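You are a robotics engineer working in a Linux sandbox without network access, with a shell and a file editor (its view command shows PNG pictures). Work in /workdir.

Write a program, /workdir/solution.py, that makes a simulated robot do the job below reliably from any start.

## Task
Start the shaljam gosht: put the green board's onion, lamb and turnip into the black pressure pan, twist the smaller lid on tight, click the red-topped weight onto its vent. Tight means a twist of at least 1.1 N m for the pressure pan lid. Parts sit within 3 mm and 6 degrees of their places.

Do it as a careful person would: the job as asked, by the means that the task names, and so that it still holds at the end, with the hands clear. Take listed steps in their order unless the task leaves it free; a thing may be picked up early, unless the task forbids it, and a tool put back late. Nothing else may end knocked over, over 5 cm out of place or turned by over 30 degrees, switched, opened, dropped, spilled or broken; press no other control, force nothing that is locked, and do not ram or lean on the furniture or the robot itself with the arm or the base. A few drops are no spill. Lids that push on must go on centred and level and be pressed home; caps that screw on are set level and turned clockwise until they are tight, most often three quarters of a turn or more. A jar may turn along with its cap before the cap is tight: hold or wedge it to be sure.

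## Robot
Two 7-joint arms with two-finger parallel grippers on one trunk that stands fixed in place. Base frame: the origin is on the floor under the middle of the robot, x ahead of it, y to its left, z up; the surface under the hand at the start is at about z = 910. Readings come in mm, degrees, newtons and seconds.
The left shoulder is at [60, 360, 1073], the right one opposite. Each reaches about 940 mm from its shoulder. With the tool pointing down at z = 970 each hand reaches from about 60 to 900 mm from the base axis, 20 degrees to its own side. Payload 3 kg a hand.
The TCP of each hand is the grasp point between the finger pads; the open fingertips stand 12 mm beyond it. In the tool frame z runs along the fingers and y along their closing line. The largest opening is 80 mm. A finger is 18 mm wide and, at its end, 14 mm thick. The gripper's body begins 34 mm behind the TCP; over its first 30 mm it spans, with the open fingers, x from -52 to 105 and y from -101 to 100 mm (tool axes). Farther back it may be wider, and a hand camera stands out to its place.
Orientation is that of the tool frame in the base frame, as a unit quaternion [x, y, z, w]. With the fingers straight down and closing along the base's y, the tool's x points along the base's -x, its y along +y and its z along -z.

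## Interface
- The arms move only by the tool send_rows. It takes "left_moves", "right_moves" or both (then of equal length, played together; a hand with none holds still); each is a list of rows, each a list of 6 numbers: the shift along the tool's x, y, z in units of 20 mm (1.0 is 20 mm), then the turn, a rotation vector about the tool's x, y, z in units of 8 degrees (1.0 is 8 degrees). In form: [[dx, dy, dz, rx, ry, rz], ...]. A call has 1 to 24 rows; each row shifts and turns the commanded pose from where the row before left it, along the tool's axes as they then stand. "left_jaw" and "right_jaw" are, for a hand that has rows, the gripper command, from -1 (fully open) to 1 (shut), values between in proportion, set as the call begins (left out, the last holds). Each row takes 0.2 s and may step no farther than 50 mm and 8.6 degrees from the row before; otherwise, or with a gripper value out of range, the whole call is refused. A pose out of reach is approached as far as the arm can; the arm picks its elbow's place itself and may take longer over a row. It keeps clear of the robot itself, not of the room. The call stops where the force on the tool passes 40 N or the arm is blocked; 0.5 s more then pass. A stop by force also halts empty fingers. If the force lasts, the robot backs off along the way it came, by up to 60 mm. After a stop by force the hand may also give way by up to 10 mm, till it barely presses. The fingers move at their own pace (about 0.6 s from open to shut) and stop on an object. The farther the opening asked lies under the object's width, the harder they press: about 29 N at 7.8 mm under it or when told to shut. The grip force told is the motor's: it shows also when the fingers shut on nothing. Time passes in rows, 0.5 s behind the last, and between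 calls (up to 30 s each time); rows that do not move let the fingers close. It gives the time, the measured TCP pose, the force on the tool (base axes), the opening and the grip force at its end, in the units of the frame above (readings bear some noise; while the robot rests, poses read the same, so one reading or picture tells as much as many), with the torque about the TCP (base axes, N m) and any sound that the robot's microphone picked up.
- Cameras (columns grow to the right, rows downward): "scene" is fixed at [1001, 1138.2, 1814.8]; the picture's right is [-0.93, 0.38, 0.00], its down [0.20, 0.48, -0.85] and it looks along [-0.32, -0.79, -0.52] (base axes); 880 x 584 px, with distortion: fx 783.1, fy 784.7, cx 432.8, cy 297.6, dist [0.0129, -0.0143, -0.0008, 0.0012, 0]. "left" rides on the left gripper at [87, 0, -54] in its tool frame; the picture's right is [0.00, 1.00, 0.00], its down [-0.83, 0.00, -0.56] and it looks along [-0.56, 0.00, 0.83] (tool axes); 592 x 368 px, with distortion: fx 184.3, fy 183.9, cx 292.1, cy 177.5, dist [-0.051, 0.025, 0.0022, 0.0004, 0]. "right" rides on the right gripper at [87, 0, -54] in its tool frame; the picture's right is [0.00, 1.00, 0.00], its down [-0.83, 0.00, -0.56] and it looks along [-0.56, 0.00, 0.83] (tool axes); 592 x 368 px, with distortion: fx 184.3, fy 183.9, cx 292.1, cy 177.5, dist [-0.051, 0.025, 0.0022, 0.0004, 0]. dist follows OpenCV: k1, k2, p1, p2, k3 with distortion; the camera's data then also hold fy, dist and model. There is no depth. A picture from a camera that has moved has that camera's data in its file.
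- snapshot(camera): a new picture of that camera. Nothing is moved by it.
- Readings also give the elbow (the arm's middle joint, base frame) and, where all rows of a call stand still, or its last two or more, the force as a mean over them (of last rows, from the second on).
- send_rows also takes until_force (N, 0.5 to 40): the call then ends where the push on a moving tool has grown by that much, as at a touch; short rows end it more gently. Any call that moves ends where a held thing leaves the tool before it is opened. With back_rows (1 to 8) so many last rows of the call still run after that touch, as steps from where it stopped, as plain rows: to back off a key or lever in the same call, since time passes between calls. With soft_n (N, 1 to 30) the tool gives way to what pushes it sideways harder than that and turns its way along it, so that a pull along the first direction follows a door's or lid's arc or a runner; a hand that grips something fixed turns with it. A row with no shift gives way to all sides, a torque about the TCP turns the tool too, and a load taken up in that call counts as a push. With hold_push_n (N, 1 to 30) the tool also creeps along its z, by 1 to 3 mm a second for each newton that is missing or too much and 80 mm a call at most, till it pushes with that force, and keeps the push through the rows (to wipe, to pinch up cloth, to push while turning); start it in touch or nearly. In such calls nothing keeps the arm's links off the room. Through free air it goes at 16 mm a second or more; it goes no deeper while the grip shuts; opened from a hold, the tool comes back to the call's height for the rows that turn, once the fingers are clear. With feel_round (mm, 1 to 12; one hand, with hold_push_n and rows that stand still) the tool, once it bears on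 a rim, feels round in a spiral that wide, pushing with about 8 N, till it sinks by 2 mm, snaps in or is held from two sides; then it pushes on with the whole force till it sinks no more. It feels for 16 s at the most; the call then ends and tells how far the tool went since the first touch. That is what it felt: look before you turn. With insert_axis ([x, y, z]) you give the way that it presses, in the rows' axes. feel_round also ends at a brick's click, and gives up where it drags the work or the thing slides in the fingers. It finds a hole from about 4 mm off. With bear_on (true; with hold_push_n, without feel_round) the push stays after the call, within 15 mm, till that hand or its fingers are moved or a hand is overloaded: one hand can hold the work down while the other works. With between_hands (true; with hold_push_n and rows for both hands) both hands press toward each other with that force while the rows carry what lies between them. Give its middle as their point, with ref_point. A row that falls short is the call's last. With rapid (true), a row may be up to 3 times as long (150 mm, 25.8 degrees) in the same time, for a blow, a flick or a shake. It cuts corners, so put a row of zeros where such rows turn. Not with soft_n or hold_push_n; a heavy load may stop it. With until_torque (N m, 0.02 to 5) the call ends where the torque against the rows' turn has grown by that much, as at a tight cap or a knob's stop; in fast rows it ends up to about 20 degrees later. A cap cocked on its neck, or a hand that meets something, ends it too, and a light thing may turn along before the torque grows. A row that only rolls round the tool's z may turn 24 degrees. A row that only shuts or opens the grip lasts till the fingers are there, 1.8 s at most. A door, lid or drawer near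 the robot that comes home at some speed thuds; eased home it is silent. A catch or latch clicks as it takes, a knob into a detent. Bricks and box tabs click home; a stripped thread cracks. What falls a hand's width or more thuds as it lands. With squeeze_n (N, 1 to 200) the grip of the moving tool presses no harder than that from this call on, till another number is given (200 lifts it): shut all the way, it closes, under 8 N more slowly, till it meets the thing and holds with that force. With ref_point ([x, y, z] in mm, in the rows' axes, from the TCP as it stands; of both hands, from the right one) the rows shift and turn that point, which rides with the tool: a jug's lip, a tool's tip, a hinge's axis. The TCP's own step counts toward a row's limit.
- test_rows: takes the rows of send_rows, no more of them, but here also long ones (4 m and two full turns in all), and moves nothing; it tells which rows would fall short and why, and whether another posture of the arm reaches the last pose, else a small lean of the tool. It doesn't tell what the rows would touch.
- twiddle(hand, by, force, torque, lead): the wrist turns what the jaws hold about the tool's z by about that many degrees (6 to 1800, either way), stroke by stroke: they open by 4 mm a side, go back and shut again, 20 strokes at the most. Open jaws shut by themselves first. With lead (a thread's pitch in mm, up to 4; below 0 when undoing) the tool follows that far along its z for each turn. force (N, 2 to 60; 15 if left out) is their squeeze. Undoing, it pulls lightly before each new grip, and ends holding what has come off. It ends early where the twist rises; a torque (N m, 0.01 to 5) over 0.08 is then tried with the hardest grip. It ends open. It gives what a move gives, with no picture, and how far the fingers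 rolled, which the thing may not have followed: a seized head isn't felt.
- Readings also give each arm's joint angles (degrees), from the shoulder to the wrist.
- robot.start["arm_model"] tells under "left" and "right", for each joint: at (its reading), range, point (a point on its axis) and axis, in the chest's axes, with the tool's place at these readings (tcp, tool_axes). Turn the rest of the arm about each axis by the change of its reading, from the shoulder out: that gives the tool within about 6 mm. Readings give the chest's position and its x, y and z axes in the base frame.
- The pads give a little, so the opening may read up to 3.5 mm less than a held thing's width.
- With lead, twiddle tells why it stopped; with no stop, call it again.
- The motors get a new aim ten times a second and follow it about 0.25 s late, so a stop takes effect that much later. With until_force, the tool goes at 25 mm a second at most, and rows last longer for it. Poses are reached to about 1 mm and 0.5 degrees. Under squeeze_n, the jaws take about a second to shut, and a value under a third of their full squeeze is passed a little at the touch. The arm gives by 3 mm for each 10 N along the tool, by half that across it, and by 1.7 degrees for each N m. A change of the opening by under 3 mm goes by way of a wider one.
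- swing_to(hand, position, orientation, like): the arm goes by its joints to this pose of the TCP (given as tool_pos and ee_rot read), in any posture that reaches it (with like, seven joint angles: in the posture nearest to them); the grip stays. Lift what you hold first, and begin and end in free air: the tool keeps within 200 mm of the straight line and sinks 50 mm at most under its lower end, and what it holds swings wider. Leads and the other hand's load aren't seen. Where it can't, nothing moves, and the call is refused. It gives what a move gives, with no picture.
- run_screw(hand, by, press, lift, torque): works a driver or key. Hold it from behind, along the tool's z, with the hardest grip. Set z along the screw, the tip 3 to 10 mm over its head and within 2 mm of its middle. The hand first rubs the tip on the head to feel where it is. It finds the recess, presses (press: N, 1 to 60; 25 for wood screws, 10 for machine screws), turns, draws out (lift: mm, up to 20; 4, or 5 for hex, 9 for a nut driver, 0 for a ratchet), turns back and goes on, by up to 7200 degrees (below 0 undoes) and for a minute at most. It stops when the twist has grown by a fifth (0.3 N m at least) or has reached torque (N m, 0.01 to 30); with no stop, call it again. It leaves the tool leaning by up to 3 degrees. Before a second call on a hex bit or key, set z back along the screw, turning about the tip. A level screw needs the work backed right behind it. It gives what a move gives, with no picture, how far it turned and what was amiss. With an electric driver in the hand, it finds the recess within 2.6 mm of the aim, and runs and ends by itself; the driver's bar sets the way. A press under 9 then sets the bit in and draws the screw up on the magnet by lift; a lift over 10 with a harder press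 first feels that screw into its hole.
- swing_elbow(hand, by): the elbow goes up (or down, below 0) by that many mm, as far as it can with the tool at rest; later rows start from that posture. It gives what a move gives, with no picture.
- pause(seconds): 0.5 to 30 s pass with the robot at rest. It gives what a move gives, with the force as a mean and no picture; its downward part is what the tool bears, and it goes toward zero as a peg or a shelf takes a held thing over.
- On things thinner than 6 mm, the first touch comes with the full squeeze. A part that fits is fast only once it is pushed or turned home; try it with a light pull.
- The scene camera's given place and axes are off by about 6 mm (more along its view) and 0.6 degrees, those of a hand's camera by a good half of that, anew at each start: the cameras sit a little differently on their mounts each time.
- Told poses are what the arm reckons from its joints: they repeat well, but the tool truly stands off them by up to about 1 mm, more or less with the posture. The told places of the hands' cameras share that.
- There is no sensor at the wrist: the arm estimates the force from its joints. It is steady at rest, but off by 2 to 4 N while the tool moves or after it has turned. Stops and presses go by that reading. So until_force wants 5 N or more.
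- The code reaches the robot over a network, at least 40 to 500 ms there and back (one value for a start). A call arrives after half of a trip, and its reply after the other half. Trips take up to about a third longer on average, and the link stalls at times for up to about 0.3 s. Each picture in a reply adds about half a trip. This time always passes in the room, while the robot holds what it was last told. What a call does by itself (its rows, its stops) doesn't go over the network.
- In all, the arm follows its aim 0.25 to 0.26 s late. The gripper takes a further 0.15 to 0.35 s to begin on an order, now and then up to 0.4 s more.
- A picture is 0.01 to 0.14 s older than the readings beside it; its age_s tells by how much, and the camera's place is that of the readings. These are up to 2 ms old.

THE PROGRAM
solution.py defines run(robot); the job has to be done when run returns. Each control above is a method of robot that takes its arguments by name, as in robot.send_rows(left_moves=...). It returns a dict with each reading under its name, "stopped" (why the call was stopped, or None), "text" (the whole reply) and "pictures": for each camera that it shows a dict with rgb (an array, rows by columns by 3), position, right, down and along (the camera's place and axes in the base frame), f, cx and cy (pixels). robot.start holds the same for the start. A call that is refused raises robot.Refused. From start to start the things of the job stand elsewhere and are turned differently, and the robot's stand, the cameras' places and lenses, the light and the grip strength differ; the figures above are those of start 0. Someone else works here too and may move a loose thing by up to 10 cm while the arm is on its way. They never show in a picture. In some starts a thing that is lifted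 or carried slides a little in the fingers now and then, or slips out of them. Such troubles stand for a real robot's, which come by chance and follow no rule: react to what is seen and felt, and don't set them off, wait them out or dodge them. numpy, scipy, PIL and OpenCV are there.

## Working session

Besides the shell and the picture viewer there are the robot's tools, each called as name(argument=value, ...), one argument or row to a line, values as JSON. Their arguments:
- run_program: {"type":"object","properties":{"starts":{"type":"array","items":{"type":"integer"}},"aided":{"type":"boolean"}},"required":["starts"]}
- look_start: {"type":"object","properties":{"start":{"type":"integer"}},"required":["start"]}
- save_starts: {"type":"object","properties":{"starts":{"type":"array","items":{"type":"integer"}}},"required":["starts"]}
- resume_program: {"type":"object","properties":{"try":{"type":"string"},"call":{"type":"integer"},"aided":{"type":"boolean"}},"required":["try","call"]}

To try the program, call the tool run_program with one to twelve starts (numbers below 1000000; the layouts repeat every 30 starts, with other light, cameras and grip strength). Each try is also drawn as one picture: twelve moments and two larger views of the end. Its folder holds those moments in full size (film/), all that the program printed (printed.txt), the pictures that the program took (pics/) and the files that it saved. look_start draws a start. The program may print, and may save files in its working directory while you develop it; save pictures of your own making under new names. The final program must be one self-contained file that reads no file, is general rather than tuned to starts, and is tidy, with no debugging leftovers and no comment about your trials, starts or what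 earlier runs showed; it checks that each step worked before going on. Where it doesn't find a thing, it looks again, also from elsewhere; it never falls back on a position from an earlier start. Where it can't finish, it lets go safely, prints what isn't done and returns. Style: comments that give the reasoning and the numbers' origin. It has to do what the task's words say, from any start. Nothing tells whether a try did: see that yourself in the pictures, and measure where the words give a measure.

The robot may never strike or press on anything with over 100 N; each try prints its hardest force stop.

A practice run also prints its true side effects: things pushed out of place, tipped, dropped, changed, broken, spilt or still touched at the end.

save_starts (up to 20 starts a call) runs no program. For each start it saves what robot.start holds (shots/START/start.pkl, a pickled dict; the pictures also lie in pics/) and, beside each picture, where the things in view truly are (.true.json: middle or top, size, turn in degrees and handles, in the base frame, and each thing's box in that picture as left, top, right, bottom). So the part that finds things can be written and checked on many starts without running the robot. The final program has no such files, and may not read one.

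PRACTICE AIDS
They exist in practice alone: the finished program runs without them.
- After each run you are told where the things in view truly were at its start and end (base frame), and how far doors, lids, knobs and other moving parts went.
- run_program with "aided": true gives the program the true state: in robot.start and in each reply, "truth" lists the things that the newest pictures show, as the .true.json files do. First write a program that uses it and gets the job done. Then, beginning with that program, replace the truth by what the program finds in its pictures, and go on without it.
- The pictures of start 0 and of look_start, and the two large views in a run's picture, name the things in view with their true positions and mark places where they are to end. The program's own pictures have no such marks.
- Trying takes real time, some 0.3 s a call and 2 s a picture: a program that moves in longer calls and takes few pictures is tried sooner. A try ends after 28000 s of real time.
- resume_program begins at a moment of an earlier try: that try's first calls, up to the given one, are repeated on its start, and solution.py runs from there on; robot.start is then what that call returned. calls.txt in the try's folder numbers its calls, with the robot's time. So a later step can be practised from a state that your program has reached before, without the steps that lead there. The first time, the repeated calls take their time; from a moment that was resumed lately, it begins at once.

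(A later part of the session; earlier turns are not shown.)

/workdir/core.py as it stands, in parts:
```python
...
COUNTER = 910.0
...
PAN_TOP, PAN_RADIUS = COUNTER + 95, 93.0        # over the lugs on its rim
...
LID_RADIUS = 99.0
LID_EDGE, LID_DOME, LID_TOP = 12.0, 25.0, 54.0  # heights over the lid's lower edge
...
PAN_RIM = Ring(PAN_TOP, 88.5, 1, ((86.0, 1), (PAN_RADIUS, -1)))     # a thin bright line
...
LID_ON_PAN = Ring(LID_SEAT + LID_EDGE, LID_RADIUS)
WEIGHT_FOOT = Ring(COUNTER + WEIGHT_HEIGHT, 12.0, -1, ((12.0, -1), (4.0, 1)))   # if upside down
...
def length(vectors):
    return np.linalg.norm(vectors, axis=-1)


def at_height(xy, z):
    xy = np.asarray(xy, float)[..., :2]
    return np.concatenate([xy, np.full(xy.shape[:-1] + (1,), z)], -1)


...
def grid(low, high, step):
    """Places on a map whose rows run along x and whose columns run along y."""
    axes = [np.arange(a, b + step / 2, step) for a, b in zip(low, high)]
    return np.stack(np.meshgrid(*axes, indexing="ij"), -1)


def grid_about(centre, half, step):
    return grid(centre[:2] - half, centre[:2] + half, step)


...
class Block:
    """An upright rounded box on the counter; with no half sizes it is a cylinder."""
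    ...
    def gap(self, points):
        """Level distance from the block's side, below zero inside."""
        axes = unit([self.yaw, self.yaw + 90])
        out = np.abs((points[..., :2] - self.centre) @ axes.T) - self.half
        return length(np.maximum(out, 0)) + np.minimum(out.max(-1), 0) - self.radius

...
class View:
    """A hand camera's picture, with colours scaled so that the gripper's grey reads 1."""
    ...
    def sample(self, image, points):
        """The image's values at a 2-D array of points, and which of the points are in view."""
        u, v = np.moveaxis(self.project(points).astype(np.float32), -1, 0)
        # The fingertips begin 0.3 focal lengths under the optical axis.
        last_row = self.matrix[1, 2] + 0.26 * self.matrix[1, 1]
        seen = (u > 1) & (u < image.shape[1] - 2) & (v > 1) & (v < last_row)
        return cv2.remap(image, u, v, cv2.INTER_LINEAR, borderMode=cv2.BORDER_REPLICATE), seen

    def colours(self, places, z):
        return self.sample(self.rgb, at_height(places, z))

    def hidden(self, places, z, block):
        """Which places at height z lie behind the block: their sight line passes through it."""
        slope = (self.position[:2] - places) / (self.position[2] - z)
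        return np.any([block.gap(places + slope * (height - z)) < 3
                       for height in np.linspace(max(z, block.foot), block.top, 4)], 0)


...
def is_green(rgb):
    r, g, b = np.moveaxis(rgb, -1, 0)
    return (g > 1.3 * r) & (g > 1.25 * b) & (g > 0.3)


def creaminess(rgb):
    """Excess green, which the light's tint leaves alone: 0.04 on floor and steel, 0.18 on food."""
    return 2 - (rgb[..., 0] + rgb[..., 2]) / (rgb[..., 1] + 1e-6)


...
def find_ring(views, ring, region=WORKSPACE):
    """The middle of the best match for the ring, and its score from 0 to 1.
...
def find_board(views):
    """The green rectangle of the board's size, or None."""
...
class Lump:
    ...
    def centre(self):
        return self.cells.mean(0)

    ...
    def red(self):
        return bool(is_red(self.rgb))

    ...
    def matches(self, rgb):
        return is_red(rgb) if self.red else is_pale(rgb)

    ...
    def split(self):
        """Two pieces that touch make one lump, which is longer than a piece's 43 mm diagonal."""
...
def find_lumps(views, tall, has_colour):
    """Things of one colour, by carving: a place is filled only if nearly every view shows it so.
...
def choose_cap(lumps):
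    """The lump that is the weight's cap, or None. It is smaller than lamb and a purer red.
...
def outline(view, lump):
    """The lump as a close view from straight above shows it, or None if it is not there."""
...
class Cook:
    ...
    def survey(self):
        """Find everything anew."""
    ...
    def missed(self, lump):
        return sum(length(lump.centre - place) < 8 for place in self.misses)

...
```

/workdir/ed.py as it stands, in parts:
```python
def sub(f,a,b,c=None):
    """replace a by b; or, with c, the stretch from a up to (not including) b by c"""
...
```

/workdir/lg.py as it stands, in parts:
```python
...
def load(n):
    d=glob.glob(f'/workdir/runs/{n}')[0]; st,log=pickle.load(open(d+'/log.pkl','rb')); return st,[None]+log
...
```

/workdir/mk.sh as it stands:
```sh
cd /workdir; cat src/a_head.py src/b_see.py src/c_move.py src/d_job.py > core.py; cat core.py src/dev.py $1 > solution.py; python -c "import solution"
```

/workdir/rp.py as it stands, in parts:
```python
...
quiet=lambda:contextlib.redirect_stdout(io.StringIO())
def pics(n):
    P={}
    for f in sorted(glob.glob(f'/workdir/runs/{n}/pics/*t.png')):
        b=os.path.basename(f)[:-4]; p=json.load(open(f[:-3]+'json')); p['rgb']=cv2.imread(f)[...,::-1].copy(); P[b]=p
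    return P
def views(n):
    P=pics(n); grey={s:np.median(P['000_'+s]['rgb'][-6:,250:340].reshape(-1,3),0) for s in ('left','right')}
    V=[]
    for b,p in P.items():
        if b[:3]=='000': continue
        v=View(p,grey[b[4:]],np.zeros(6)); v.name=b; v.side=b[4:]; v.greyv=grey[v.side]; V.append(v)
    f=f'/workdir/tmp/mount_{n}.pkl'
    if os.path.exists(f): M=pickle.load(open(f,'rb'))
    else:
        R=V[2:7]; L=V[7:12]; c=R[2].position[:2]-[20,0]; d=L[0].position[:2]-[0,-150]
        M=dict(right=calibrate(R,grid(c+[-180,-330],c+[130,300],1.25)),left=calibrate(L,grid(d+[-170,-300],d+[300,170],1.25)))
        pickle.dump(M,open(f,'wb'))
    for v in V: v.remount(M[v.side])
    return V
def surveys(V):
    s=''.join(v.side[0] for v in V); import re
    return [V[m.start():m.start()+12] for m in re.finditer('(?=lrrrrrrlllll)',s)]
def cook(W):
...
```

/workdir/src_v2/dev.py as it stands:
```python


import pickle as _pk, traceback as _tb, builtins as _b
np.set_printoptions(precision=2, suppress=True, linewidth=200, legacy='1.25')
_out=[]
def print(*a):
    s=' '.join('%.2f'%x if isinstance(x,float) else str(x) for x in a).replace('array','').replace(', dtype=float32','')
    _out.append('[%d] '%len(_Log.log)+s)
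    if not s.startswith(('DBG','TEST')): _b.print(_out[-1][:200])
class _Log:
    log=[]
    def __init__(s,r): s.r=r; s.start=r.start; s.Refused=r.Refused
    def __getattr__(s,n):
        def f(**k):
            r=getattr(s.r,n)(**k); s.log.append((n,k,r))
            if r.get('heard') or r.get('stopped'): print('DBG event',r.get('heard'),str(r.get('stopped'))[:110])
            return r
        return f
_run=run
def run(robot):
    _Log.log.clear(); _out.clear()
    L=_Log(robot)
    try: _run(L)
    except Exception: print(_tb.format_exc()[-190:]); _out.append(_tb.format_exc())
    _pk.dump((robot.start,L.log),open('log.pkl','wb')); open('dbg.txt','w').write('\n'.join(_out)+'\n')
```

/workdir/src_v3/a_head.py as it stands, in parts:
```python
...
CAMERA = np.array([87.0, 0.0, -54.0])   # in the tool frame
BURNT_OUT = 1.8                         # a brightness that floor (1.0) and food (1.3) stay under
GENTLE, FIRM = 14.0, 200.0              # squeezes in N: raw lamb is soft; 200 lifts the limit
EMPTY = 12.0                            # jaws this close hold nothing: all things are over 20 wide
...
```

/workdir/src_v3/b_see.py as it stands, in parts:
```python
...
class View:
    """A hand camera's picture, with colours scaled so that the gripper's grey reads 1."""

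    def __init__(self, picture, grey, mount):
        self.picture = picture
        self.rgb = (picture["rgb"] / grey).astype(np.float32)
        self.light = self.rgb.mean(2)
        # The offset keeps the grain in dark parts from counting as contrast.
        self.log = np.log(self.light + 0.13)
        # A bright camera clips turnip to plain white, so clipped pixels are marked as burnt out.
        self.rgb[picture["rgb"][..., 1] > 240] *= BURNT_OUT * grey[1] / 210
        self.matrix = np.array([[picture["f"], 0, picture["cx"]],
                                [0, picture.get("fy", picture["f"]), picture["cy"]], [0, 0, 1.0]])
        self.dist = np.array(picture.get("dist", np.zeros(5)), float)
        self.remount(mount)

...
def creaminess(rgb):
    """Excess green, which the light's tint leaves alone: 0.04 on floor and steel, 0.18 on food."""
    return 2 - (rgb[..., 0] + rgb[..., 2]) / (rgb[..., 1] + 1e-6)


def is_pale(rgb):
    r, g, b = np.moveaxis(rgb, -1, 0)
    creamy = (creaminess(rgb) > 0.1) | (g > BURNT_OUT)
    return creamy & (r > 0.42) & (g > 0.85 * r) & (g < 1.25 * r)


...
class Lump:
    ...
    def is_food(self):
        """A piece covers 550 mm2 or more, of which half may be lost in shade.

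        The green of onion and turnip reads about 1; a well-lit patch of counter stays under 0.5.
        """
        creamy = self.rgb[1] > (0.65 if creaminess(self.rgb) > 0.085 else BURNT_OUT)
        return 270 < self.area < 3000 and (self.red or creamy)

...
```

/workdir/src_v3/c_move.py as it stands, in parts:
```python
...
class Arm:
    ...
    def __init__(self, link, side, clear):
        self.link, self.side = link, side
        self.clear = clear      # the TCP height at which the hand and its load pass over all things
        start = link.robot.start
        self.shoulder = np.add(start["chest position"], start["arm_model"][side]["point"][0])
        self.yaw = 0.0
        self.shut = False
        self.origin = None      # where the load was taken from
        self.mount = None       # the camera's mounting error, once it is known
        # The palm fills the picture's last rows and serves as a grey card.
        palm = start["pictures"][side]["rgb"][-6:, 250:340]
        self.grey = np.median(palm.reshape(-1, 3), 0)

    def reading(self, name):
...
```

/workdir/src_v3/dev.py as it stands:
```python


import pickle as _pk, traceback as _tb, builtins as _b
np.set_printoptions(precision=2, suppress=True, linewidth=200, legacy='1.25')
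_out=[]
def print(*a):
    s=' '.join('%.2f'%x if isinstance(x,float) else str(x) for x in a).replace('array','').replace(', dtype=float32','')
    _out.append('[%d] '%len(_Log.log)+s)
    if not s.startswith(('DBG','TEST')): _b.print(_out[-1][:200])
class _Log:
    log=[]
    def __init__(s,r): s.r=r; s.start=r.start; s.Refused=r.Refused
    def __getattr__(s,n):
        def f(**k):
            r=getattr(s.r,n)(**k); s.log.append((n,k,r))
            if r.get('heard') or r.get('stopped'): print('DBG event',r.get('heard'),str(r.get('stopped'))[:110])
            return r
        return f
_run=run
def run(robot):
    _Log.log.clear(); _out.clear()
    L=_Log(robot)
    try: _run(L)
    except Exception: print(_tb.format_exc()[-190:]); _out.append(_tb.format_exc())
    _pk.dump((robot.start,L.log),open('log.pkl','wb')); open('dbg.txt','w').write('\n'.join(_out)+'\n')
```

```bash
cd /workdir && nproc && cat > t34.py <<'E'
from rp import *
import re
from multiprocessing import Pool
def truth(k):
    T={}
    for s in (k%30,1020+k%30):
        for f in glob.glob(f'shots/{s}/pics/*.true.json'):
            for t in json.load(open(f))['things']: T[t['name'],tuple(np.round(np.array(t['centre'])/8))]=t
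        if T: break
    return list(T.values())
def one(n):
    try:
        with quiet(): V=views(n)
        W=surveys(V)[0]
    except Exception as e: return None
    P=pics(n); T=truth(int(n.split('start')[1])); out=[]
    G={}
    for s in ('left','right'):
        im=P['000_'+s]['rgb']; palm=np.median(im[-6:,250:340].reshape(-1,3),0)
        fm=(np.median(im[280:305,145:170].reshape(-1,3),0)+np.median(im[280:305,415:440].reshape(-1,3),0))/2
        f2=(np.median(im[305:325,125:150].reshape(-1,3),0)+np.median(im[305:325,435:460].reshape(-1,3),0))/2
        g=is_green(im[:220]/(fm/fm[1]*150)); b=np.median(im[:220][g],0)
        G[s]=np.array([palm,fm/fm[1]*b[1]*1.1,f2/f2[1]*b[1]*1.1,np.array([1.05,1,.98])*150,b])
    for v in W:
        for t in T:
            if t['name'] in ('onion wedge','turnip cube','lamb morsel','vent weight'):
                c=np.array(t['centre']); z=t['foot_top_z'][1]-2
                if length(c[:2]-v.position[:2])>1.0*(v.position[2]-z): continue
                pan=[Block(np.array(q['centre'][:2]),PAN_TOP,PAN_RADIUS+15) for q in T if q['name']=='black pressure pan'][0]
                if v.hidden(c[None,:2],z,pan).any(): continue
                rgb,seen=v.sample(v.picture['rgb'],at_height(grid_about(c,4,1),z))
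                if seen.all(): out.append((n,t['name'],v.side,np.median(rgb.reshape(-1,3),0),G[v.side]))
        if v in W[:2]:
            rgb,seen=v.sample(v.picture['rgb'],at_height(grid((230,-500),(300,500),25),COUNTER+19))
            for x in rgb[seen]:
                if 70<x[1]<235: out.append((n,'floor',v.side,x.astype(float),G[v.side]))
    return out
if __name__=='__main__':
    N={}
    for d in sorted(os.listdir('runs')):
        if d[:3]>='013' and d[:3] not in ('017','019','020','021','022','026','027','028'): N[d.split('start')[1]]=d
    with Pool(4) as p: R=p.map(one,list(N.values()))
    pickle.dump([r for r in R if r],open('tmp/col.pkl','wb')); print(len([r for r in R if r]),len(R))
E
time OMP_NUM_THREADS=1 python t34.py
cat > t35.py <<'E'
from rp import *
R=sum(pickle.load(open('tmp/col.pkl','rb')),[])
pc=lambda x:np.nanpercentile(x,[1,5,25,50,75,95,99]).round(3).tolist()
for name in ('turnip cube','onion wedge','floor','lamb morsel','vent weight'):
    X=[r for r in R if r[1]==name and r[3][0]<245 and r[3][0]>50]
    print(name,len(X))
    for i,nm in enumerate(('palm','fing','fing2','fixed')):
        q=np.array([r[3]/r[4][i] for r in X])
        print('  ',nm,'g',pc(q[:,1]),'cream' if name[0] in 'tof' else 'g/r',pc(creaminess(q) if name[0] in 'tof' else q[:,1]/q[:,0]))
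E
python t35.py
```

```text
2
77 77
turnip cube 953
   palm g [1.008, 1.137, 1.314, 1.419, 1.535, 1.747, 1.855] cream [0.065, 0.119, 0.144, 0.155, 0.169, 0.187, 0.199]
   fing g [1.096, 1.204, 1.379, 1.492, 1.597, 1.739, 1.857] cream [0.096, 0.116, 0.136, 0.152, 0.168, 0.192, 0.207]
   fing2 g [1.096, 1.204, 1.379, 1.492, 1.597, 1.739, 1.857] cream [0.096, 0.109, 0.126, 0.139, 0.154, 0.175, 0.194]
   fixed g [1.007, 1.133, 1.313, 1.393, 1.46, 1.54, 1.587] cream [0.074, 0.115, 0.144, 0.159, 0.174, 0.195, 0.207]
onion wedge 1007
   palm g [0.948, 1.046, 1.173, 1.274, 1.396, 1.598, 1.779] cream [0.11, 0.132, 0.188, 0.202, 0.216, 0.228, 0.236]
   fing g [0.973, 1.11, 1.24, 1.331, 1.424, 1.565, 1.684] cream [0.104, 0.133, 0.181, 0.196, 0.209, 0.229, 0.243]
   fing2 g [0.973, 1.11, 1.24, 1.331, 1.424, 1.565, 1.684] cream [0.098, 0.123, 0.173, 0.187, 0.198, 0.214, 0.223]
   fixed g [0.953, 1.033, 1.193, 1.293, 1.373, 1.48, 1.527] cream [0.089, 0.131, 0.177, 0.2, 0.219, 0.241, 0.257]
floor 3114
   palm g [0.46, 0.629, 0.855, 0.947, 1.075, 1.349, 1.593] cream [-0.096, -0.053, 0.008, 0.032, 0.052, 0.076, 0.091]
   fing g [0.474, 0.638, 0.87, 0.969, 1.114, 1.418, 1.735] cream [-0.089, -0.053, 0.001, 0.023, 0.043, 0.069, 0.083]
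   fing2 g [0.474, 0.638, 0.87, 0.969, 1.114, 1.418, 1.735] cream [-0.112, -0.069, -0.008, 0.015, 0.034, 0.059, 0.072]
   fixed g [0.493, 0.644, 0.853, 0.953, 1.093, 1.353, 1.513] cream [-0.096, -0.058, -0.003, 0.026, 0.051, 0.08, 0.101]
lamb morsel 1726
   palm g [0.279, 0.318, 0.386, 0.443, 0.515, 0.648, 0.768] g/r [0.404, 0.427, 0.465, 0.496, 0.536, 0.602, 0.636]
   fing g [0.295, 0.335, 0.408, 0.459, 0.521, 0.633, 0.724] g/r [0.398, 0.422, 0.46, 0.49, 0.529, 0.596, 0.631]
   fing2 g [0.295, 0.335, 0.408, 0.459, 0.521, 0.633, 0.724] g/r [0.401, 0.422, 0.46, 0.49, 0.529, 0.595, 0.631]
   fixed g [0.273, 0.32, 0.387, 0.453, 0.52, 0.647, 0.747] g/r [0.394, 0.416, 0.458, 0.489, 0.53, 0.599, 0.634]
vent weight 395
   palm g [0.206, 0.235, 0.289, 0.329, 0.396, 0.582, 0.752] g/r [0.282, 0.29, 0.311, 0.336, 0.403, 0.51, 0.597]
   fing g [0.208, 0.237, 0.289, 0.335, 0.405, 0.575, 0.742] g/r [0.276, 0.282, 0.304, 0.332, 0.399, 0.512, 0.574]
   fing2 g [0.208, 0.237, 0.289, 0.335, 0.405, 0.575, 0.742] g/r [0.274, 0.282, 0.304, 0.331, 0.398, 0.509, 0.584]
   fixed g [0.22, 0.238, 0.287, 0.327, 0.4, 0.549, 0.768] g/r [0.267, 0.284, 0.307, 0.336, 0.399, 0.513, 0.593]
real	1m27.863s
user	2m36.202s
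sys	0m12.874s
```

```bash
cd /workdir && cat > t36.py <<'E'
from rp import *
R=sum(pickle.load(open('tmp/col.pkl','rb')),[])
pc=lambda x:np.nanpercentile(x,[0,1,5,50,95,99,100]).round(3).tolist()
for name in ('turnip cube','onion wedge','floor'):
    print(name)
    for lo,hi in ((100,170),(170,200),(200,215),(215,225),(225,232),(232,240),(240,256)):
        X=[r for r in R if r[1]==name and lo<=r[3][1]<hi and r[3][0]>0.9*r[3][1]]
        if not X: continue
        q=np.array([r[3]/r[4][2] for r in X]); print('  ',lo,hi,len(X),pc(creaminess(q)))
E
python t36.py
```

```text
turnip cube
   100 170 47 [0.095, 0.101, 0.117, 0.136, 0.163, 0.176, 0.178]
   170 200 248 [0.091, 0.099, 0.11, 0.138, 0.164, 0.177, 0.181]
   200 215 343 [0.098, 0.102, 0.112, 0.141, 0.173, 0.181, 0.195]
   215 225 267 [0.091, 0.104, 0.114, 0.146, 0.183, 0.196, 0.208]
   225 232 194 [0.076, 0.099, 0.112, 0.15, 0.192, 0.204, 0.218]
   232 240 187 [0.026, 0.086, 0.112, 0.156, 0.208, 0.224, 0.23]
   240 256 409 [-0.025, 0.026, 0.067, 0.16, 0.241, 0.255, 0.294]
onion wedge
   100 170 142 [0.116, 0.126, 0.161, 0.194, 0.216, 0.22, 0.222]
   170 200 498 [0.094, 0.103, 0.123, 0.187, 0.213, 0.223, 0.229]
   200 215 246 [0.088, 0.1, 0.125, 0.187, 0.216, 0.227, 0.231]
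   215 225 122 [0.085, 0.089, 0.109, 0.183, 0.213, 0.225, 0.231]
   225 232 68 [0.084, 0.103, 0.132, 0.182, 0.235, 0.247, 0.248]
   232 240 45 [0.082, 0.096, 0.149, 0.196, 0.252, 0.274, 0.277]
   240 256 78 [-0.02, 0.015, 0.048, 0.186, 0.29, 0.316, 0.331]
floor
   100 170 2313 [-0.159, -0.114, -0.06, 0.018, 0.062, 0.073, 0.096]
   170 200 443 [-0.13, -0.118, -0.084, 0.008, 0.042, 0.052, 0.075]
   200 215 105 [-0.103, -0.102, -0.082, 0.01, 0.053, 0.071, 0.075]
   215 225 49 [-0.093, -0.086, -0.077, 0.01, 0.078, 0.084, 0.086]
   225 232 58 [-0.083, -0.074, -0.06, 0.026, 0.077, 0.086, 0.089]
   232 240 15 [-0.087, -0.085, -0.077, 0.018, 0.078, 0.08, 0.08]
```

```bash
cd /workdir && cat ed.py && python - <<'E'
from ed import sub
sub('src/a_head.py','''BURNT_OUT = 1.8                         # a brightness that floor (1.0) and food (1.3) stay under
''','''TURNIP = (1.6, 1.55, 1.3)               # its colour, where the fingers' grey reads about 1
''')
sub('src/b_see.py','''"""A hand camera's picture, with colours scaled so that the gripper's grey reads 1."""''','''"""A hand camera's picture, with colours scaled so that the fingers' grey reads about 1."""''')
sub('src/b_see.py','''        # A bright camera clips turnip to plain white, so clipped pixels are marked as burnt out.
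        self.rgb[picture["rgb"][..., 1] > 240] *= BURNT_OUT * grey[1] / 210
''','''        # A bright camera clips turnip to plain white, so clipped pixels get its colour back.
        self.rgb[picture["rgb"][..., 1] > 234] = TURNIP
''')
sub('src/b_see.py','''0.04 on floor and steel, 0.18 on food.''','''0.02 on floor and steel, 0.16 on food.''')
sub('src/b_see.py','''    creamy = (creaminess(rgb) > 0.1) | (g > BURNT_OUT)
    return creamy & (r > 0.42)''','''    return (creaminess(rgb) > 0.08) & (r > 0.42)''')
sub('src/b_see.py','''        creamy = self.rgb[1] > (0.65 if creaminess(self.rgb) > 0.085 else BURNT_OUT)
''','''        creamy = self.rgb[1] > 0.7 and creaminess(self.rgb) > 0.075
''')
sub('src/c_move.py','''        # The palm fills the picture's last rows and serves as a grey card.
        palm = start["pictures"][side]["rgb"][-6:, 250:340]
        self.grey = np.median(palm.reshape(-1, 3), 0)
''','''        # The open fingers cover these two patches however the camera sits, and serve as a grey
        # card. Only their tint is used: how bright they are depends on where the lamps hang.
        rows = start["pictures"][side]["rgb"][305:325]
        tint = sum(np.median(rows[:, first:first + 25], (0, 1)) for first in (125, 435))
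        self.grey = 150 * tint / tint[1]
''')
sub('rp.py','''grey={s:np.median(P['000_'+s]['rgb'][-6:,250:340].reshape(-1,3),0) for s in ('left','right')}''','''grey={s:greyof(P['000_'+s]['rgb']) for s in ('left','right')}''')
sub('rp.py','''def views(n):''','''def greyof(im):
    rows=im[305:325]; t=sum(np.median(rows[:,f:f+25],(0,1)) for f in (125,435)); return 150*t/t[1]
def views(n):''')
E
sh mk.sh
python - <<'E'
import glob,cv2,numpy as np
F=sorted(glob.glob('shots/*/pics/*t.png'))+sorted(glob.glob('runs/0[12][3469]*/pics/000_*t.png'))
S=[]
for f in F:
    im=cv2.imread(f); r=im[305:325].astype(float)
    s=max(np.percentile(np.abs(p/p[...,1:2].clip(1)-np.median(p/p[...,1:2].clip(1),(0,1))).sum(2),85)+ (p[...,1]<55).mean() for p in (r[:,125:150],r[:,435:460]))
    S.append(s)
o=np.argsort(S)[::-1][:12]; print(len(F),np.round(np.array(S)[o],2),np.median(S))
ims=[]
for i in o:
    im=cv2.imread(F[i]); cv2.rectangle(im,(125,305),(150,325),(0,0,255));cv2.rectangle(im,(435,305),(460,325),(0,0,255)); ims.append(im[250:])
cv2.imwrite('tmp.png',np.vstack([np.hstack(ims[i:i+2]) for i in range(0,12,2)]))
E
```

```text
def sub(f,a,b,c=None):
    """replace a by b; or, with c, the stretch from a up to (not including) b by c"""
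    p='/workdir/src/'+f+'.py'; s=open(p).read()
    assert s.count(a)==1,(f,a,s.count(a))
    if c is None: s=s.replace(a,b)
    else:
        i=s.index(a); j=s.index(b,i+1) if b else len(s); s=s[:i]+c+s[j:]
    open(p,'w').write(s)
242 [0.86 0.28 0.28 0.28 0.27 0.26 0.26 0.26 0.26 0.25 0.25 0.24] 0.06930853304036139Traceback (most recent call last):
  File "<stdin>", line 2, in <module>
  File "/workdir/ed.py", line 3, in sub
    p='/workdir/src/'+f+'.py'; s=open(p).read()
                                 ~~~~^^^
FileNotFoundError: [Errno 2] No such file or directory: '/workdir/src/src/a_head.py.py'
```

View /workdir/tmp.png

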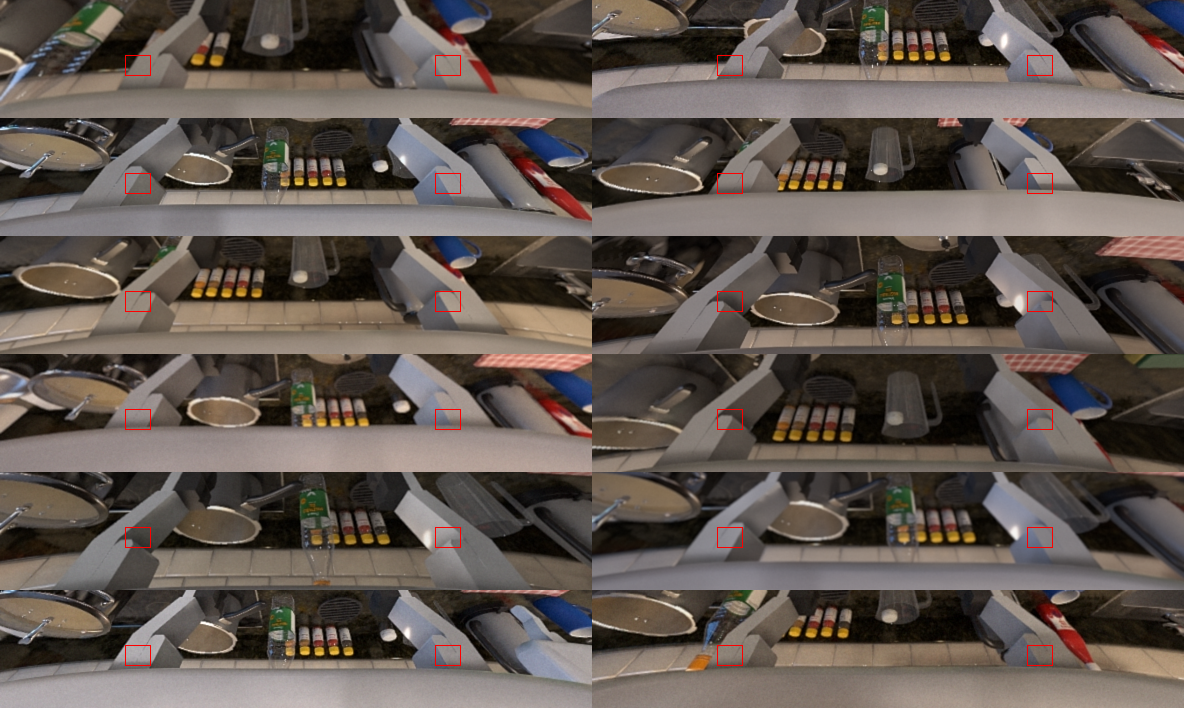

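```bash
cd /workdir && python - <<'E'
from ed import sub
sub('a_head','''BURNT_OUT = 1.8                         # a brightness that floor (1.0) and food (1.3) stay under
''','''TURNIP = (1.6, 1.55, 1.3)               # its colour, where the fingers' grey reads about 1
''')
sub('b_see','''"""A hand camera's picture, with colours scaled so that the gripper's grey reads 1."""''','''"""A hand camera's picture, with colours scaled so that the fingers' grey reads about 1."""''')
sub('b_see','''        # A bright camera clips turnip to plain white, so clipped pixels are marked as burnt out.
        self.rgb[picture["rgb"][..., 1] > 240] *= BURNT_OUT * grey[1] / 210
''','''        # A bright camera clips turnip to plain white, so clipped pixels get its colour back.
        self.rgb[picture["rgb"][..., 1] > 234] = TURNIP
''')
sub('b_see','''0.04 on floor and steel, 0.18 on food.''','''0.02 on floor and steel, 0.16 on food.''')
sub('b_see','''    creamy = (creaminess(rgb) > 0.1) | (g > BURNT_OUT)
    return creamy & (r > 0.42)''','''    return (creaminess(rgb) > 0.08) & (r > 0.42)''')
sub('b_see','''        creamy = self.rgb[1] > (0.65 if creaminess(self.rgb) > 0.085 else BURNT_OUT)
''','''        creamy = self.rgb[1] > 0.7 and creaminess(self.rgb) > 0.075
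''')
sub('c_move','''        # The palm fills the picture's last rows and serves as a grey card.
        palm = start["pictures"][side]["rgb"][-6:, 250:340]
        self.grey = np.median(palm.reshape(-1, 3), 0)
''','''        # The open fingers cover these two patches however the camera sits, and serve as a grey
        # card. Only their tint is used: how bright they are depends on where the lamps hang.
        rows = start["pictures"][side]["rgb"][308:328]
        tint = sum(np.median(rows[:, first:first + 25], (0, 1)) for first in (127, 433))
        self.grey = 150 * tint / tint[1]
''')
sub('../rp','''grey={s:np.median(P['000_'+s]['rgb'][-6:,250:340].reshape(-1,3),0) for s in ('left','right')}''','''grey={s:greyof(P['000_'+s]['rgb']) for s in ('left','right')}''')
sub('../rp','''def views(n):''','''def greyof(im):
    rows=im[308:328]; t=sum(np.median(rows[:,f:f+25],(0,1)) for f in (127,433)); return 150*t/t[1]
def views(n):''')
E
sh mk.sh
cat > t37.py <<'E'
"""all surveys and close looks of all runs -> tmp/lumps.pkl"""
from rp import *
from t34 import truth
from multiprocessing import Pool
def one(n):
    with quiet():
        V=views(n); T=truth(int(n.split('start')[1])); out=[]; close=[]
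        S=surveys(V)
        for k,W in enumerate(S):
            f=f'tmp/cook_{n}_{k}.pkl'
            if os.path.exists(f): c=pickle.load(open(f,'rb')); c.rim=PAN_RIM
            else: c=cook(W); pickle.dump(c,open(f,'wb'))
            b=find_board(W[7:]+W[:1]); b1=find_board(W[:1])
            tall=c.tall()+[Block(c.lid,COUNTER+LID_DOME,LID_RADIUS+8)]
            lumps=[l for col in (is_pale,is_red) for l in find_lumps(W,tall,col) if c.board.gap(l.centre)<150 or length(l.centre-c.pan)<320]
            for l in lumps:
                t=min((t for t in T if t['name'] in ('onion wedge','turnip cube','lamb morsel','vent weight')),key=lambda t:length(np.array(t['centre'][:2])-l.centre))
                l.name=t['name'] if length(np.array(t['centre'][:2])-l.centre)<14 else '?'; l.gap=c.board.gap(l.centre)
            out.append((k,len(S),lumps,b is not None,b1 is not None))
            end=V.index(S[k+1][0]) if k+1<len(S) else len(V)
            for i in range(V.index(W[-1])+1,end):
                v=V[i]
                if v.position[2]<1100 or abs(v.axes[2,2]+np.cos(np.radians(19)))>0.012: continue
                for l in lumps:
                    if length(l.centre-v.position[:2])<12 and l.area>250:
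                        o=outline(v,l)
                        last=None
                        if o is not None and i+1<len(V) and V[i+1].position[2]<1090 and V[i+1].side==v.side:
                            last=o.matches(V[i+1].colours(grid_about(o.centre,5,1),COUNTER+24)[0]).mean()
                        t=min(T,key=lambda t:length(np.array(t['centre'][:2])-l.centre)+99*(t['name']!=l.name))
                        close.append((n,v.name,l.name,o and o.area,o and length(o.centre-t['centre'][:2]),last))
    return n,out,close
if __name__=='__main__':
    N={}
    for d in sorted(os.listdir('runs')):
        if d[:3]>='013' and d[:3] not in ('017','019','020','021','022','026','027','028'): N[d.split('start')[1]]=d
    with Pool(2) as p: R=p.map(one,list(N.values()),1)
    pickle.dump(R,open('tmp/lumps.pkl','wb'))
E
cat > t38.py <<'E'
from rp import *
R=pickle.load(open('tmp/lumps.pkl','rb'))
pc=lambda x:np.nanpercentile(x,[0,1,5,50,95,99,100]).round(3).tolist()
L=[]
for n,out,close in R:
    for k,m,lumps,b,b1 in out:
        cap=choose_cap(l for l in lumps if l.gap>0); P=[l for l in lumps if l is not cap and l.is_food]
        if (k==0 and len(P)!=11) or (k==m-1 and k and P) or not cap or cap.name!='vent weight' or not b or not b1 or any(l.name=='?' for l in P):
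            print(n,k,m,len(P),cap and cap.name,b,b1,[(l.centre.round(),l.area,l.rgb,round(l.gap)) for l in P if l.name=='?' or k==m-1 and k])
        L+=lumps
for name in ('onion wedge','turnip cube','lamb morsel','vent weight'):
    X=[l for l in L if l.name==name]; print(name,len(X),'area',pc([l.area for l in X]),'\n   g',pc([l.rgb[1] for l in X]),'\n   ',pc([creaminess(l.rgb) if name[0] in 'ot' else l.rgb[1]/l.rgb[0] for l in X]),pc([l.area*l.rgb[1]/l.rgb[0] for l in X]) if name[0] in 'lv' else '')
    C=[c for r in R for c in r[2] if c[2]==name]
    print('   close',len(C),'none',[c[:2] for c in C if not c[3]],'area',pc([c[3] for c in C if c[3]]),'err',pc([c[4] for c in C if c[3]]),'last',[(c[0],c[1],round(c[5],2)) for c in C if c[5] is not None and c[5]<.8])
X=[l for l in L if l.name=='?' and not l.is_food]
print('rejected red',[(l.centre.round(),l.area,round(float(l.rgb[1]/l.rgb[0]),2)) for l in X if l.red][:20])
print('rejected pale',len([l for l in X if not l.red]),[(l.area,round(float(l.rgb[1]),2),round(float(creaminess(l.rgb)),3)) for l in X if not l.red and l.rgb[1]>.55 and l.area>180][:40])
E
time OMP_NUM_THREADS=1 python t37.py && python t38.py
```

```text
Still running in the background as job /tmp/bash_jobs.1000/4eeff70d560f (pid 7144).
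```

```bash
cat /tmp/bash_jobs.1000/4eeff70d560f/stdout /tmp/bash_jobs.1000/4eeff70d560f/stderr | cut -c1-900
```

```text
023_start303 0 2 12 vent weight True True [(array([414., 372.]), 308.0, array([0.9 , 0.84, 0.72], dtype=float32), 33)]
024_start347 2 3 1 vent weight True True [(array([371., 232.]), 1044.0, array([1.6 , 1.55, 1.3 ], dtype=float32), 24)]
029_start358 6 7 1 None True True [(array([391.,  66.]), 1204.0, array([1.35, 1.29, 1.05], dtype=float32), 114)]
onion wedge 233 area [64.0, 934.24, 1023.2, 1216.0, 1485.6, 1614.88, 1828.0] 
   g [0.4, 0.919, 0.988, 1.215, 1.461, 1.517, 1.55] 
    [0.092, 0.111, 0.126, 0.191, 0.219, 0.225, 0.232] 
   close 182 none [] area [687.36, 716.877, 752.704, 902.4, 969.536, 1032.928, 1127.68] err [0.152, 0.18, 0.32, 1.246, 2.477, 3.305, 4.05] last [('029_start356', '207_left', 0.55)]
turnip cube 337 area [916.0, 989.44, 1052.0, 1208.0, 1344.0, 1425.12, 1568.0] 
   g [0.854, 0.969, 1.067, 1.354, 1.548, 1.55, 1.55] 
    [0.102, 0.109, 0.123, 0.156, 0.197, 0.211, 0.232] 
   close 241 none [] area [594.56, 656.384, 736.64, 797.44, 869.12, 900.48, 909.44] err [0.134, 0.194, 0.297, 1.17, 2.653, 3.336, 3.871] last [('029_start355', '198_left', 0.31)]
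lamb morsel 312 area [376.0, 564.44, 604.0, 722.0, 996.0, 1036.0, 1056.0] 
   g [0.24, 0.273, 0.312, 0.4, 0.502, 0.54, 0.617] 
    [0.429, 0.443, 0.454, 0.485, 0.518, 0.532, 0.896] [256.143, 269.148, 288.437, 351.921, 484.285, 500.76, 521.732]
   close 233 none [] area [520.96, 523.085, 541.44, 609.28, 753.664, 786.432, 800.0] err [0.111, 0.272, 0.44, 1.366, 2.619, 3.276, 4.234] last []
vent weight 139 area [220.0, 228.0, 244.0, 360.0, 448.0, 498.32, 516.0] 
   g [0.232, 0.251, 0.265, 0.333, 0.419, 0.443, 0.469] 
    [0.311, 0.314, 0.32, 0.352, 0.381, 0.398, 0.404] [74.554, 79.178, 83.031, 127.131, 159.678, 173.766, 182.23]
   close 84 none [('016_start187', '321_right'), ('018_start210', '175_right'), ('018_start211', '182_right'), ('018_start212', '179_right'), ('018_start213', '184_right'), ('018_start215', '182_right'), ('018_start220', '207_right'), ('024_start335', '320_right')] area [401.92, 403.84, 412.64, 446.4, 477.92, 485.76, 485.76] err [0.316, 0.58, 0.755, 1.583, 2.352, 3.042, 3.111] last []
rejected red []
rejected pale 123 [(412.0, 0.7, 0.094), (184.0, 0.8, 0.063), (192.0, 0.86, 0.033)]

real	16m34.992s
user	31m57.276s
sys	0m14.429s
```

```bash
cd /workdir && cat > t39.py <<'E'
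import rp,numpy as np,sys,importlib
S=importlib.import_module(sys.argv[1])
P=rp.pics('029_start358'); names=[b for b in P if b[:3]!='000']
class A:
    def __init__(s,side):
        s.side=side; s.mount=None; im=P['000_'+side]['rgb']
        s.grey=np.median(im[-6:,250:340].reshape(-1,3),0) if 'v3' in sys.argv[1] else rp.greyof(im)
    def look(s,*a):
        b=Q.pop(0); assert b[4:]==s.side; return S.View(P[b],s.grey,np.zeros(6) if s.mount is None else s.mount)
    def park(s): pass
c=S.Cook.__new__(S.Cook); c.left,c.right=A('left'),A('right'); c.surveys=0; c.misses=[]; c.rim=S.PAN_RIM
for first in ('002_left','339_left'):
    i=names.index(first); Q=names[i:i+12]
    with rp.quiet(): c.survey()
    print(first,'weight',c.weight.centre,c.weight.area,c.weight.rgb,[p.centre.round() for p in c.pieces])
print(P['366_left']['position'])
E
python t39.py solution_v3
```

```text
002_left weight [ 509.98 -129.35] 428.0 [0.96 0.32 0.29] [array([376., 199.]), array([372., 428.]), array([461., 329.]), array([555., 289.]), array([557., 355.]), array([563., 438.]), array([367., 298.]), array([440., 382.]), array([495., 222.]), array([498., 442.])]
339_left weight [662. 508.] 92.0 [0.72 0.48 0.42] [array([556., 355.]), array([561., 437.]), array([ 510., -130.])]
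[509.5, -130.2, 1120.1]
```

```bash
cd /workdir && python - <<'E'
from ed import sub
sub('b_see','''    @property
    def is_food(self):''','''    @property
    def whiteness''','''    @property
    def is_cap(self):
        """The weight's cap is smaller than lamb (550 mm2 or more) and a purer red (0.43 or more).

        Size and colour each come close to lamb's at times, but their product stays well apart.
        """
        shade = self.rgb[1] / self.rgb[0]
        return self.red and self.area > 90 and max(self.area, 380) * shade < 220

    @property
    def is_food(self):
        """A piece covers 550 mm2 or more, of which a third may be lost in shade.

        The green of onion and turnip reads over 0.85; a well-lit patch of counter stays under 0.7.
        """
        creamy = self.rgb[1] > 0.75 and creaminess(self.rgb) > 0.075
        return 360 < self.area < 3000 and (self.red or creamy) and not self.is_cap

''')
sub('b_see','def choose_cap(lumps):','def outline(','''def choose_cap(lumps):
    """Of the lumps that could be the weight's cap, the purest red; or None."""
    caps = [lump for lump in lumps if lump.is_cap]
    return min(caps, key=lambda lump: lump.rgb[1] / lump.rgb[0], default=None)


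''')
sub('d_job','''        self.pieces = [lump for lump in lumps
                       if lump is not self.weight and lump.is_food and self.missed(lump) < 2]
''','''        self.pieces = [lump for lump in lumps if lump.is_food and self.missed(lump) < 2]
''')
sub('d_job','''        print(f"{self.delivered} of {self.wanted} pieces were let go in the pan.")
        if self.delivered < self.wanted:
            print("The rest cannot be found: it fell into the pan or out of sight.")
''','''        print(f"{self.delivered} pieces were let go in the pan, and none shows outside it.")
        if self.delivered < self.wanted:
            print(f"There were {self.wanted}: the rest fell into the pan or out of sight.")
''')
E
grep -n "DBG" src/b_see.py | head; sh mk.sh; python t39.py core
cat > t40.py <<'E'
# weight searches in stored runs (lying / upturned)
from rp import *
import re
for n in sorted(os.listdir('runs')):
    f=f'runs/{n}/printed.txt'
    if n[:3]<'016' or not os.path.exists(f) or not re.search('again: .*weight',open(f).read()): continue
    print(n,[l[15:50] for l in open(f).read().splitlines() if l.startswith('Looking again') and 'weight' in l][:4])
E
python t40.py; ls t2*.py; grep -l "WEIGHT_FOOT\|choose_cap" t*.py
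```

```text
193:    print("DBG ring_is_at", ring.z, centre - place, error, share)
268:    print("DBG brass %.2f %.2f" % (brass(plug), brass(plug + 180)))
299:    print("DBG leaning", best.x, best.fun, best.nit)
002_left weight [ 509.98 -129.35] 428.0 [0.97 0.32 0.28] [array([374., 196.]), array([376., 426.]), array([392.,  66.]), array([461., 329.]), array([557., 288.]), array([557., 354.]), array([564., 438.]), array([368., 298.]), array([440., 382.]), array([494., 222.]), array([499., 442.])]
339_left weight [ 509.83 -130.13] 420.0 [1.   0.33 0.3 ] [array([392.,  67.]), array([557., 354.]), array([563., 438.])]
[509.5, -130.2, 1120.1]
016_start187 []
018_start210 []
018_start211 []
018_start212 []
018_start213 []
018_start215 []
018_start220 []
019_start210 []
019_start212 []
019_start215 []
019_start217 []
019_start236 []
024_start335 ['the weight was not found', 'the weight was not found', 'the weight was not found', 'the weight was not found']
026_start335 []
027_start339 []
029_start358 ['the weight stood on its head', "what looked like the weight's foot ", "what looked like the weight's foot ", "what looked like the weight's foot "]
t2.py
t20.py
t21.py
t22.py
t23.py
t38.py
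```

```bash
cd /workdir && python - <<'E'
from ed import sub
sub('b_see','''    @property
    def is_cap(self):''','''    @property
    def is_food''','')
sub('b_see',' and not self.is_cap','')
sub('b_see','def choose_cap(lumps):','def outline(','''def choose_cap(lumps):
    """The lump that is the weight's cap, or None. It is smaller than lamb and a purer red.

    Its area times its green over red is about 130 mm2; that of lamb is 250 and more.
    """
    def dullness(lump):
        return lump.rgb[1] / lump.rgb[0]

    caps = [lump for lump in lumps if lump.red and 90 < lump.area < 240 / dullness(lump)]
    return min(caps, key=dullness, default=None)


''')
sub('d_job','''        self.pieces = [lump for lump in lumps if lump.is_food and self.missed(lump) < 2]
''','''        self.pieces = [lump for lump in lumps
                       if lump is not self.weight and lump.is_food and self.missed(lump) < 2]
''')
E
sh mk.sh; python t39.py core | cut -c1-200
cat > t40.py <<'E'
from rp import *
for n in ['016_start187','018_start210','018_start211','018_start212','018_start213','018_start215','018_start220','019_start217','019_start236','024_start335','029_start358']:
    with quiet(): V=views(n); c=cook(surveys(V)[-1])
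    c.rim=LID_ON_PAN
    R=[v for v in V[V.index(surveys(V)[-1][-1])+1:] if v.side=='right']
    groups=[list(g) for k,g in itertools.groupby(R,key=lambda v:v.position[2]>1235) if k]
    for G in [g for g in groups if len(g)>=4][:2]:
        with quiet():
            L=find_lumps(G,c.tall(),is_red); cap=choose_cap(L); foot,score=find_ring(G,WEIGHT_FOOT,(c.pan-400,c.pan+400))
        print(n,G[0].name,len(G),[(l.centre.round(),l.area,round(float(l.rgb[1]/l.rgb[0]),2),l is cap) for l in L][:6],'foot',foot.round(),round(score,2))
E
python t40.py
python - <<'E'
import glob,json,cv2,numpy as np
ims=[]
for n in ('026_start335','029_start358'):
    for f in sorted(glob.glob(f'runs/{n}/pics/*right.png')):
        p=json.load(open(f[:-3]+'json'))
        if abs(p['position'][2]-1175)<4 and len(ims)<8: print(f,p['position']); ims.append(cv2.resize(cv2.imread(f)[70:160,245:345],None,fx=3,fy=3))
while len(ims)<8: ims.append(ims[0]*0)
cv2.imwrite('tmp.png',np.vstack([np.hstack(ims[:4]),np.hstack(ims[4:])]))
E
```

```text
002_left weight [ 509.98 -129.35] 428.0 [0.97 0.32 0.28] [array([374., 196.]), array([376., 426.]), array([392.,  66.]), array([461., 329.]), array([557., 288.]), array([557., 354.]), array([564., 438
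339_left weight [ 509.83 -130.13] 420.0 [1.   0.33 0.3 ] [array([392.,  67.]), array([557., 354.]), array([563., 438.])]
[509.5, -130.2, 1120.1]
016_start187 323_right 34 [] foot [ 757. -375.] 0.38
018_start210 070_right 8 [(array([ 377., -124.]), 468.0, 0.36, True), (array([382., 222.]), 216.0, 0.43, False), (array([409.,  54.]), 868.0, 0.51, False), (array([497., 119.]), 856.0, 0.49, False)] foot [558. 182.] 0.53
018_start210 177_right 6 [(array([375., 244.]), 1236.0, 0.53, False), (array([385., -81.]), 224.0, 0.44, True), (array([408.,  56.]), 972.0, 0.47, False), (array([497., 120.]), 744.0, 0.47, False)] foot [558. 180.] 0.53
018_start211 076_right 8 [(array([ 426., -120.]), 544.0, 0.41, True), (array([466., 199.]), 1056.0, 0.53, False), (array([551., 115.]), 780.0, 0.55, False)] foot [548. 185.] 0.54
018_start211 184_right 6 [(array([466., 199.]), 940.0, 0.53, False), (array([481., 280.]), 860.0, 0.5, False), (array([551., 115.]), 732.0, 0.5, False), (array([ 601., -320.]), 372.0, 0.43, True)] foot [548. 185.] 0.55
018_start212 072_right 8 [(array([420., 252.]), 1036.0, 0.44, False), (array([ 433., -167.]), 252.0, 0.45, True), (array([555., 123.]), 788.0, 0.51, False), (array([556., 247.]), 652.0, 0.48, False)] foot [617. 182.] 0.54
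018_start212 181_right 6 [(array([416., 260.]), 1272.0, 0.45, False), (array([ 529., -275.]), 380.0, 0.41, True), (array([555., 124.]), 636.0, 0.47, False), (array([551., 252.]), 448.0, 0.44, False)] foot [615. 182.] 0.51
018_start213 070_right 8 [(array([425.,  39.]), 1212.0, 0.52, False), (array([435., 200.]), 1272.0, 0.49, False), (array([506., 181.]), 1012.0, 0.55, False), (array([ 571., -248.]), 112.0, 0.3, True)] foot [610. 182.] 0.57
018_start213 186_right 6 [(array([423.,  42.]), 980.0, 0.47, False), (array([433., 202.]), 1096.0, 0.47, False), (array([463., 299.]), 896.0, 0.47, False), (array([506., 180.]), 876.0, 0.49, False), (array([ 593., -349.]), 416.0, 0.36, True)] foot [610. 182.] 0.54
018_start215 072_right 8 [(array([417., -84.]), 460.0, 0.4, True), (array([544., 174.]), 672.0, 0.56, False), (array([608., 152.]), 264.0, 0.55, False)] foot [606. 231.] 0.54
018_start215 184_right 6 [(array([419., 343.]), 1092.0, 0.47, False), (array([544., 174.]), 536.0, 0.5, False), (array([ 570., -243.]), 340.0, 0.52, True)] foot [606. 231.] 0.56
018_start220 099_right 8 [(array([374.,  27.]), 1044.0, 0.47, False), (array([ 391., -106.]), 192.0, 0.41, True), (array([502., 176.]), 896.0, 0.53, False)] foot [559. 240.] 0.55
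018_start220 209_right 6 [(array([373.,  31.]), 856.0, 0.47, False), (array([502., 175.]), 728.0, 0.47, False), (array([ 510., -286.]), 376.0, 0.46, True)] foot [384. 145.] 0.52
019_start217 128_right 6 [(array([ 352., -256.]), 368.0, 0.45, True), (array([445., 173.]), 640.0, 0.47, False), (array([445., 237.]), 756.0, 0.49, False), (array([558., 149.]), 1052.0, 0.46, False)] foot [509. 230.] 0.52
019_start217 168_right 6 [(array([ 443., -293.]), 460.0, 0.44, True), (array([445., 173.]), 672.0, 0.47, False), (array([446., 237.]), 784.0, 0.49, False), (array([558., 148.]), 1064.0, 0.43, False)] foot [449. 355.] 0.53
019_start236 123_right 6 [(array([369.,  87.]), 1060.0, 0.46, False), (array([ 422., -333.]), 444.0, 0.43, True), (array([440., 144.]), 900.0, 0.51, False), (array([506.,  63.]), 516.0, 0.5, False)] foot [628. 116.] 0.56
019_start236 162_right 6 [(array([368.,  87.]), 1056.0, 0.45, False), (array([440., 145.]), 896.0, 0.5, False), (array([ 499., -383.]), 456.0, 0.34, True), (array([506.,  62.]), 532.0, 0.49, False)] foot [628. 116.] 0.56
024_start335 322_right 48 [] foot [458. -73.] 0.47
029_start358 489_right 7 [] foot [394.  64.] 0.37
029_start358 521_right 7 [] foot [ 504. -288.] 0.53
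runs/026_start335/pics/326_right.png [417.2, -85.6, 1173.3]
runs/026_start335/pics/346_right.png [417.3, -84.5, 1174.4]
runs/026_start335/pics/361_right.png [458.4, -74.5, 1174.2]
runs/026_start335/pics/395_right.png [457.9, -73.8, 1174.2]
runs/026_start335/pics/431_right.png [516.3, -339.5, 1176.5]
runs/026_start335/pics/450_right.png [515.2, -339.6, 1174.6]
runs/029_start358/pics/504_right.png [393.8, 65.7, 1174.9]
runs/029_start358/pics/536_right.png [506.9, -286.4, 1172.7]
```

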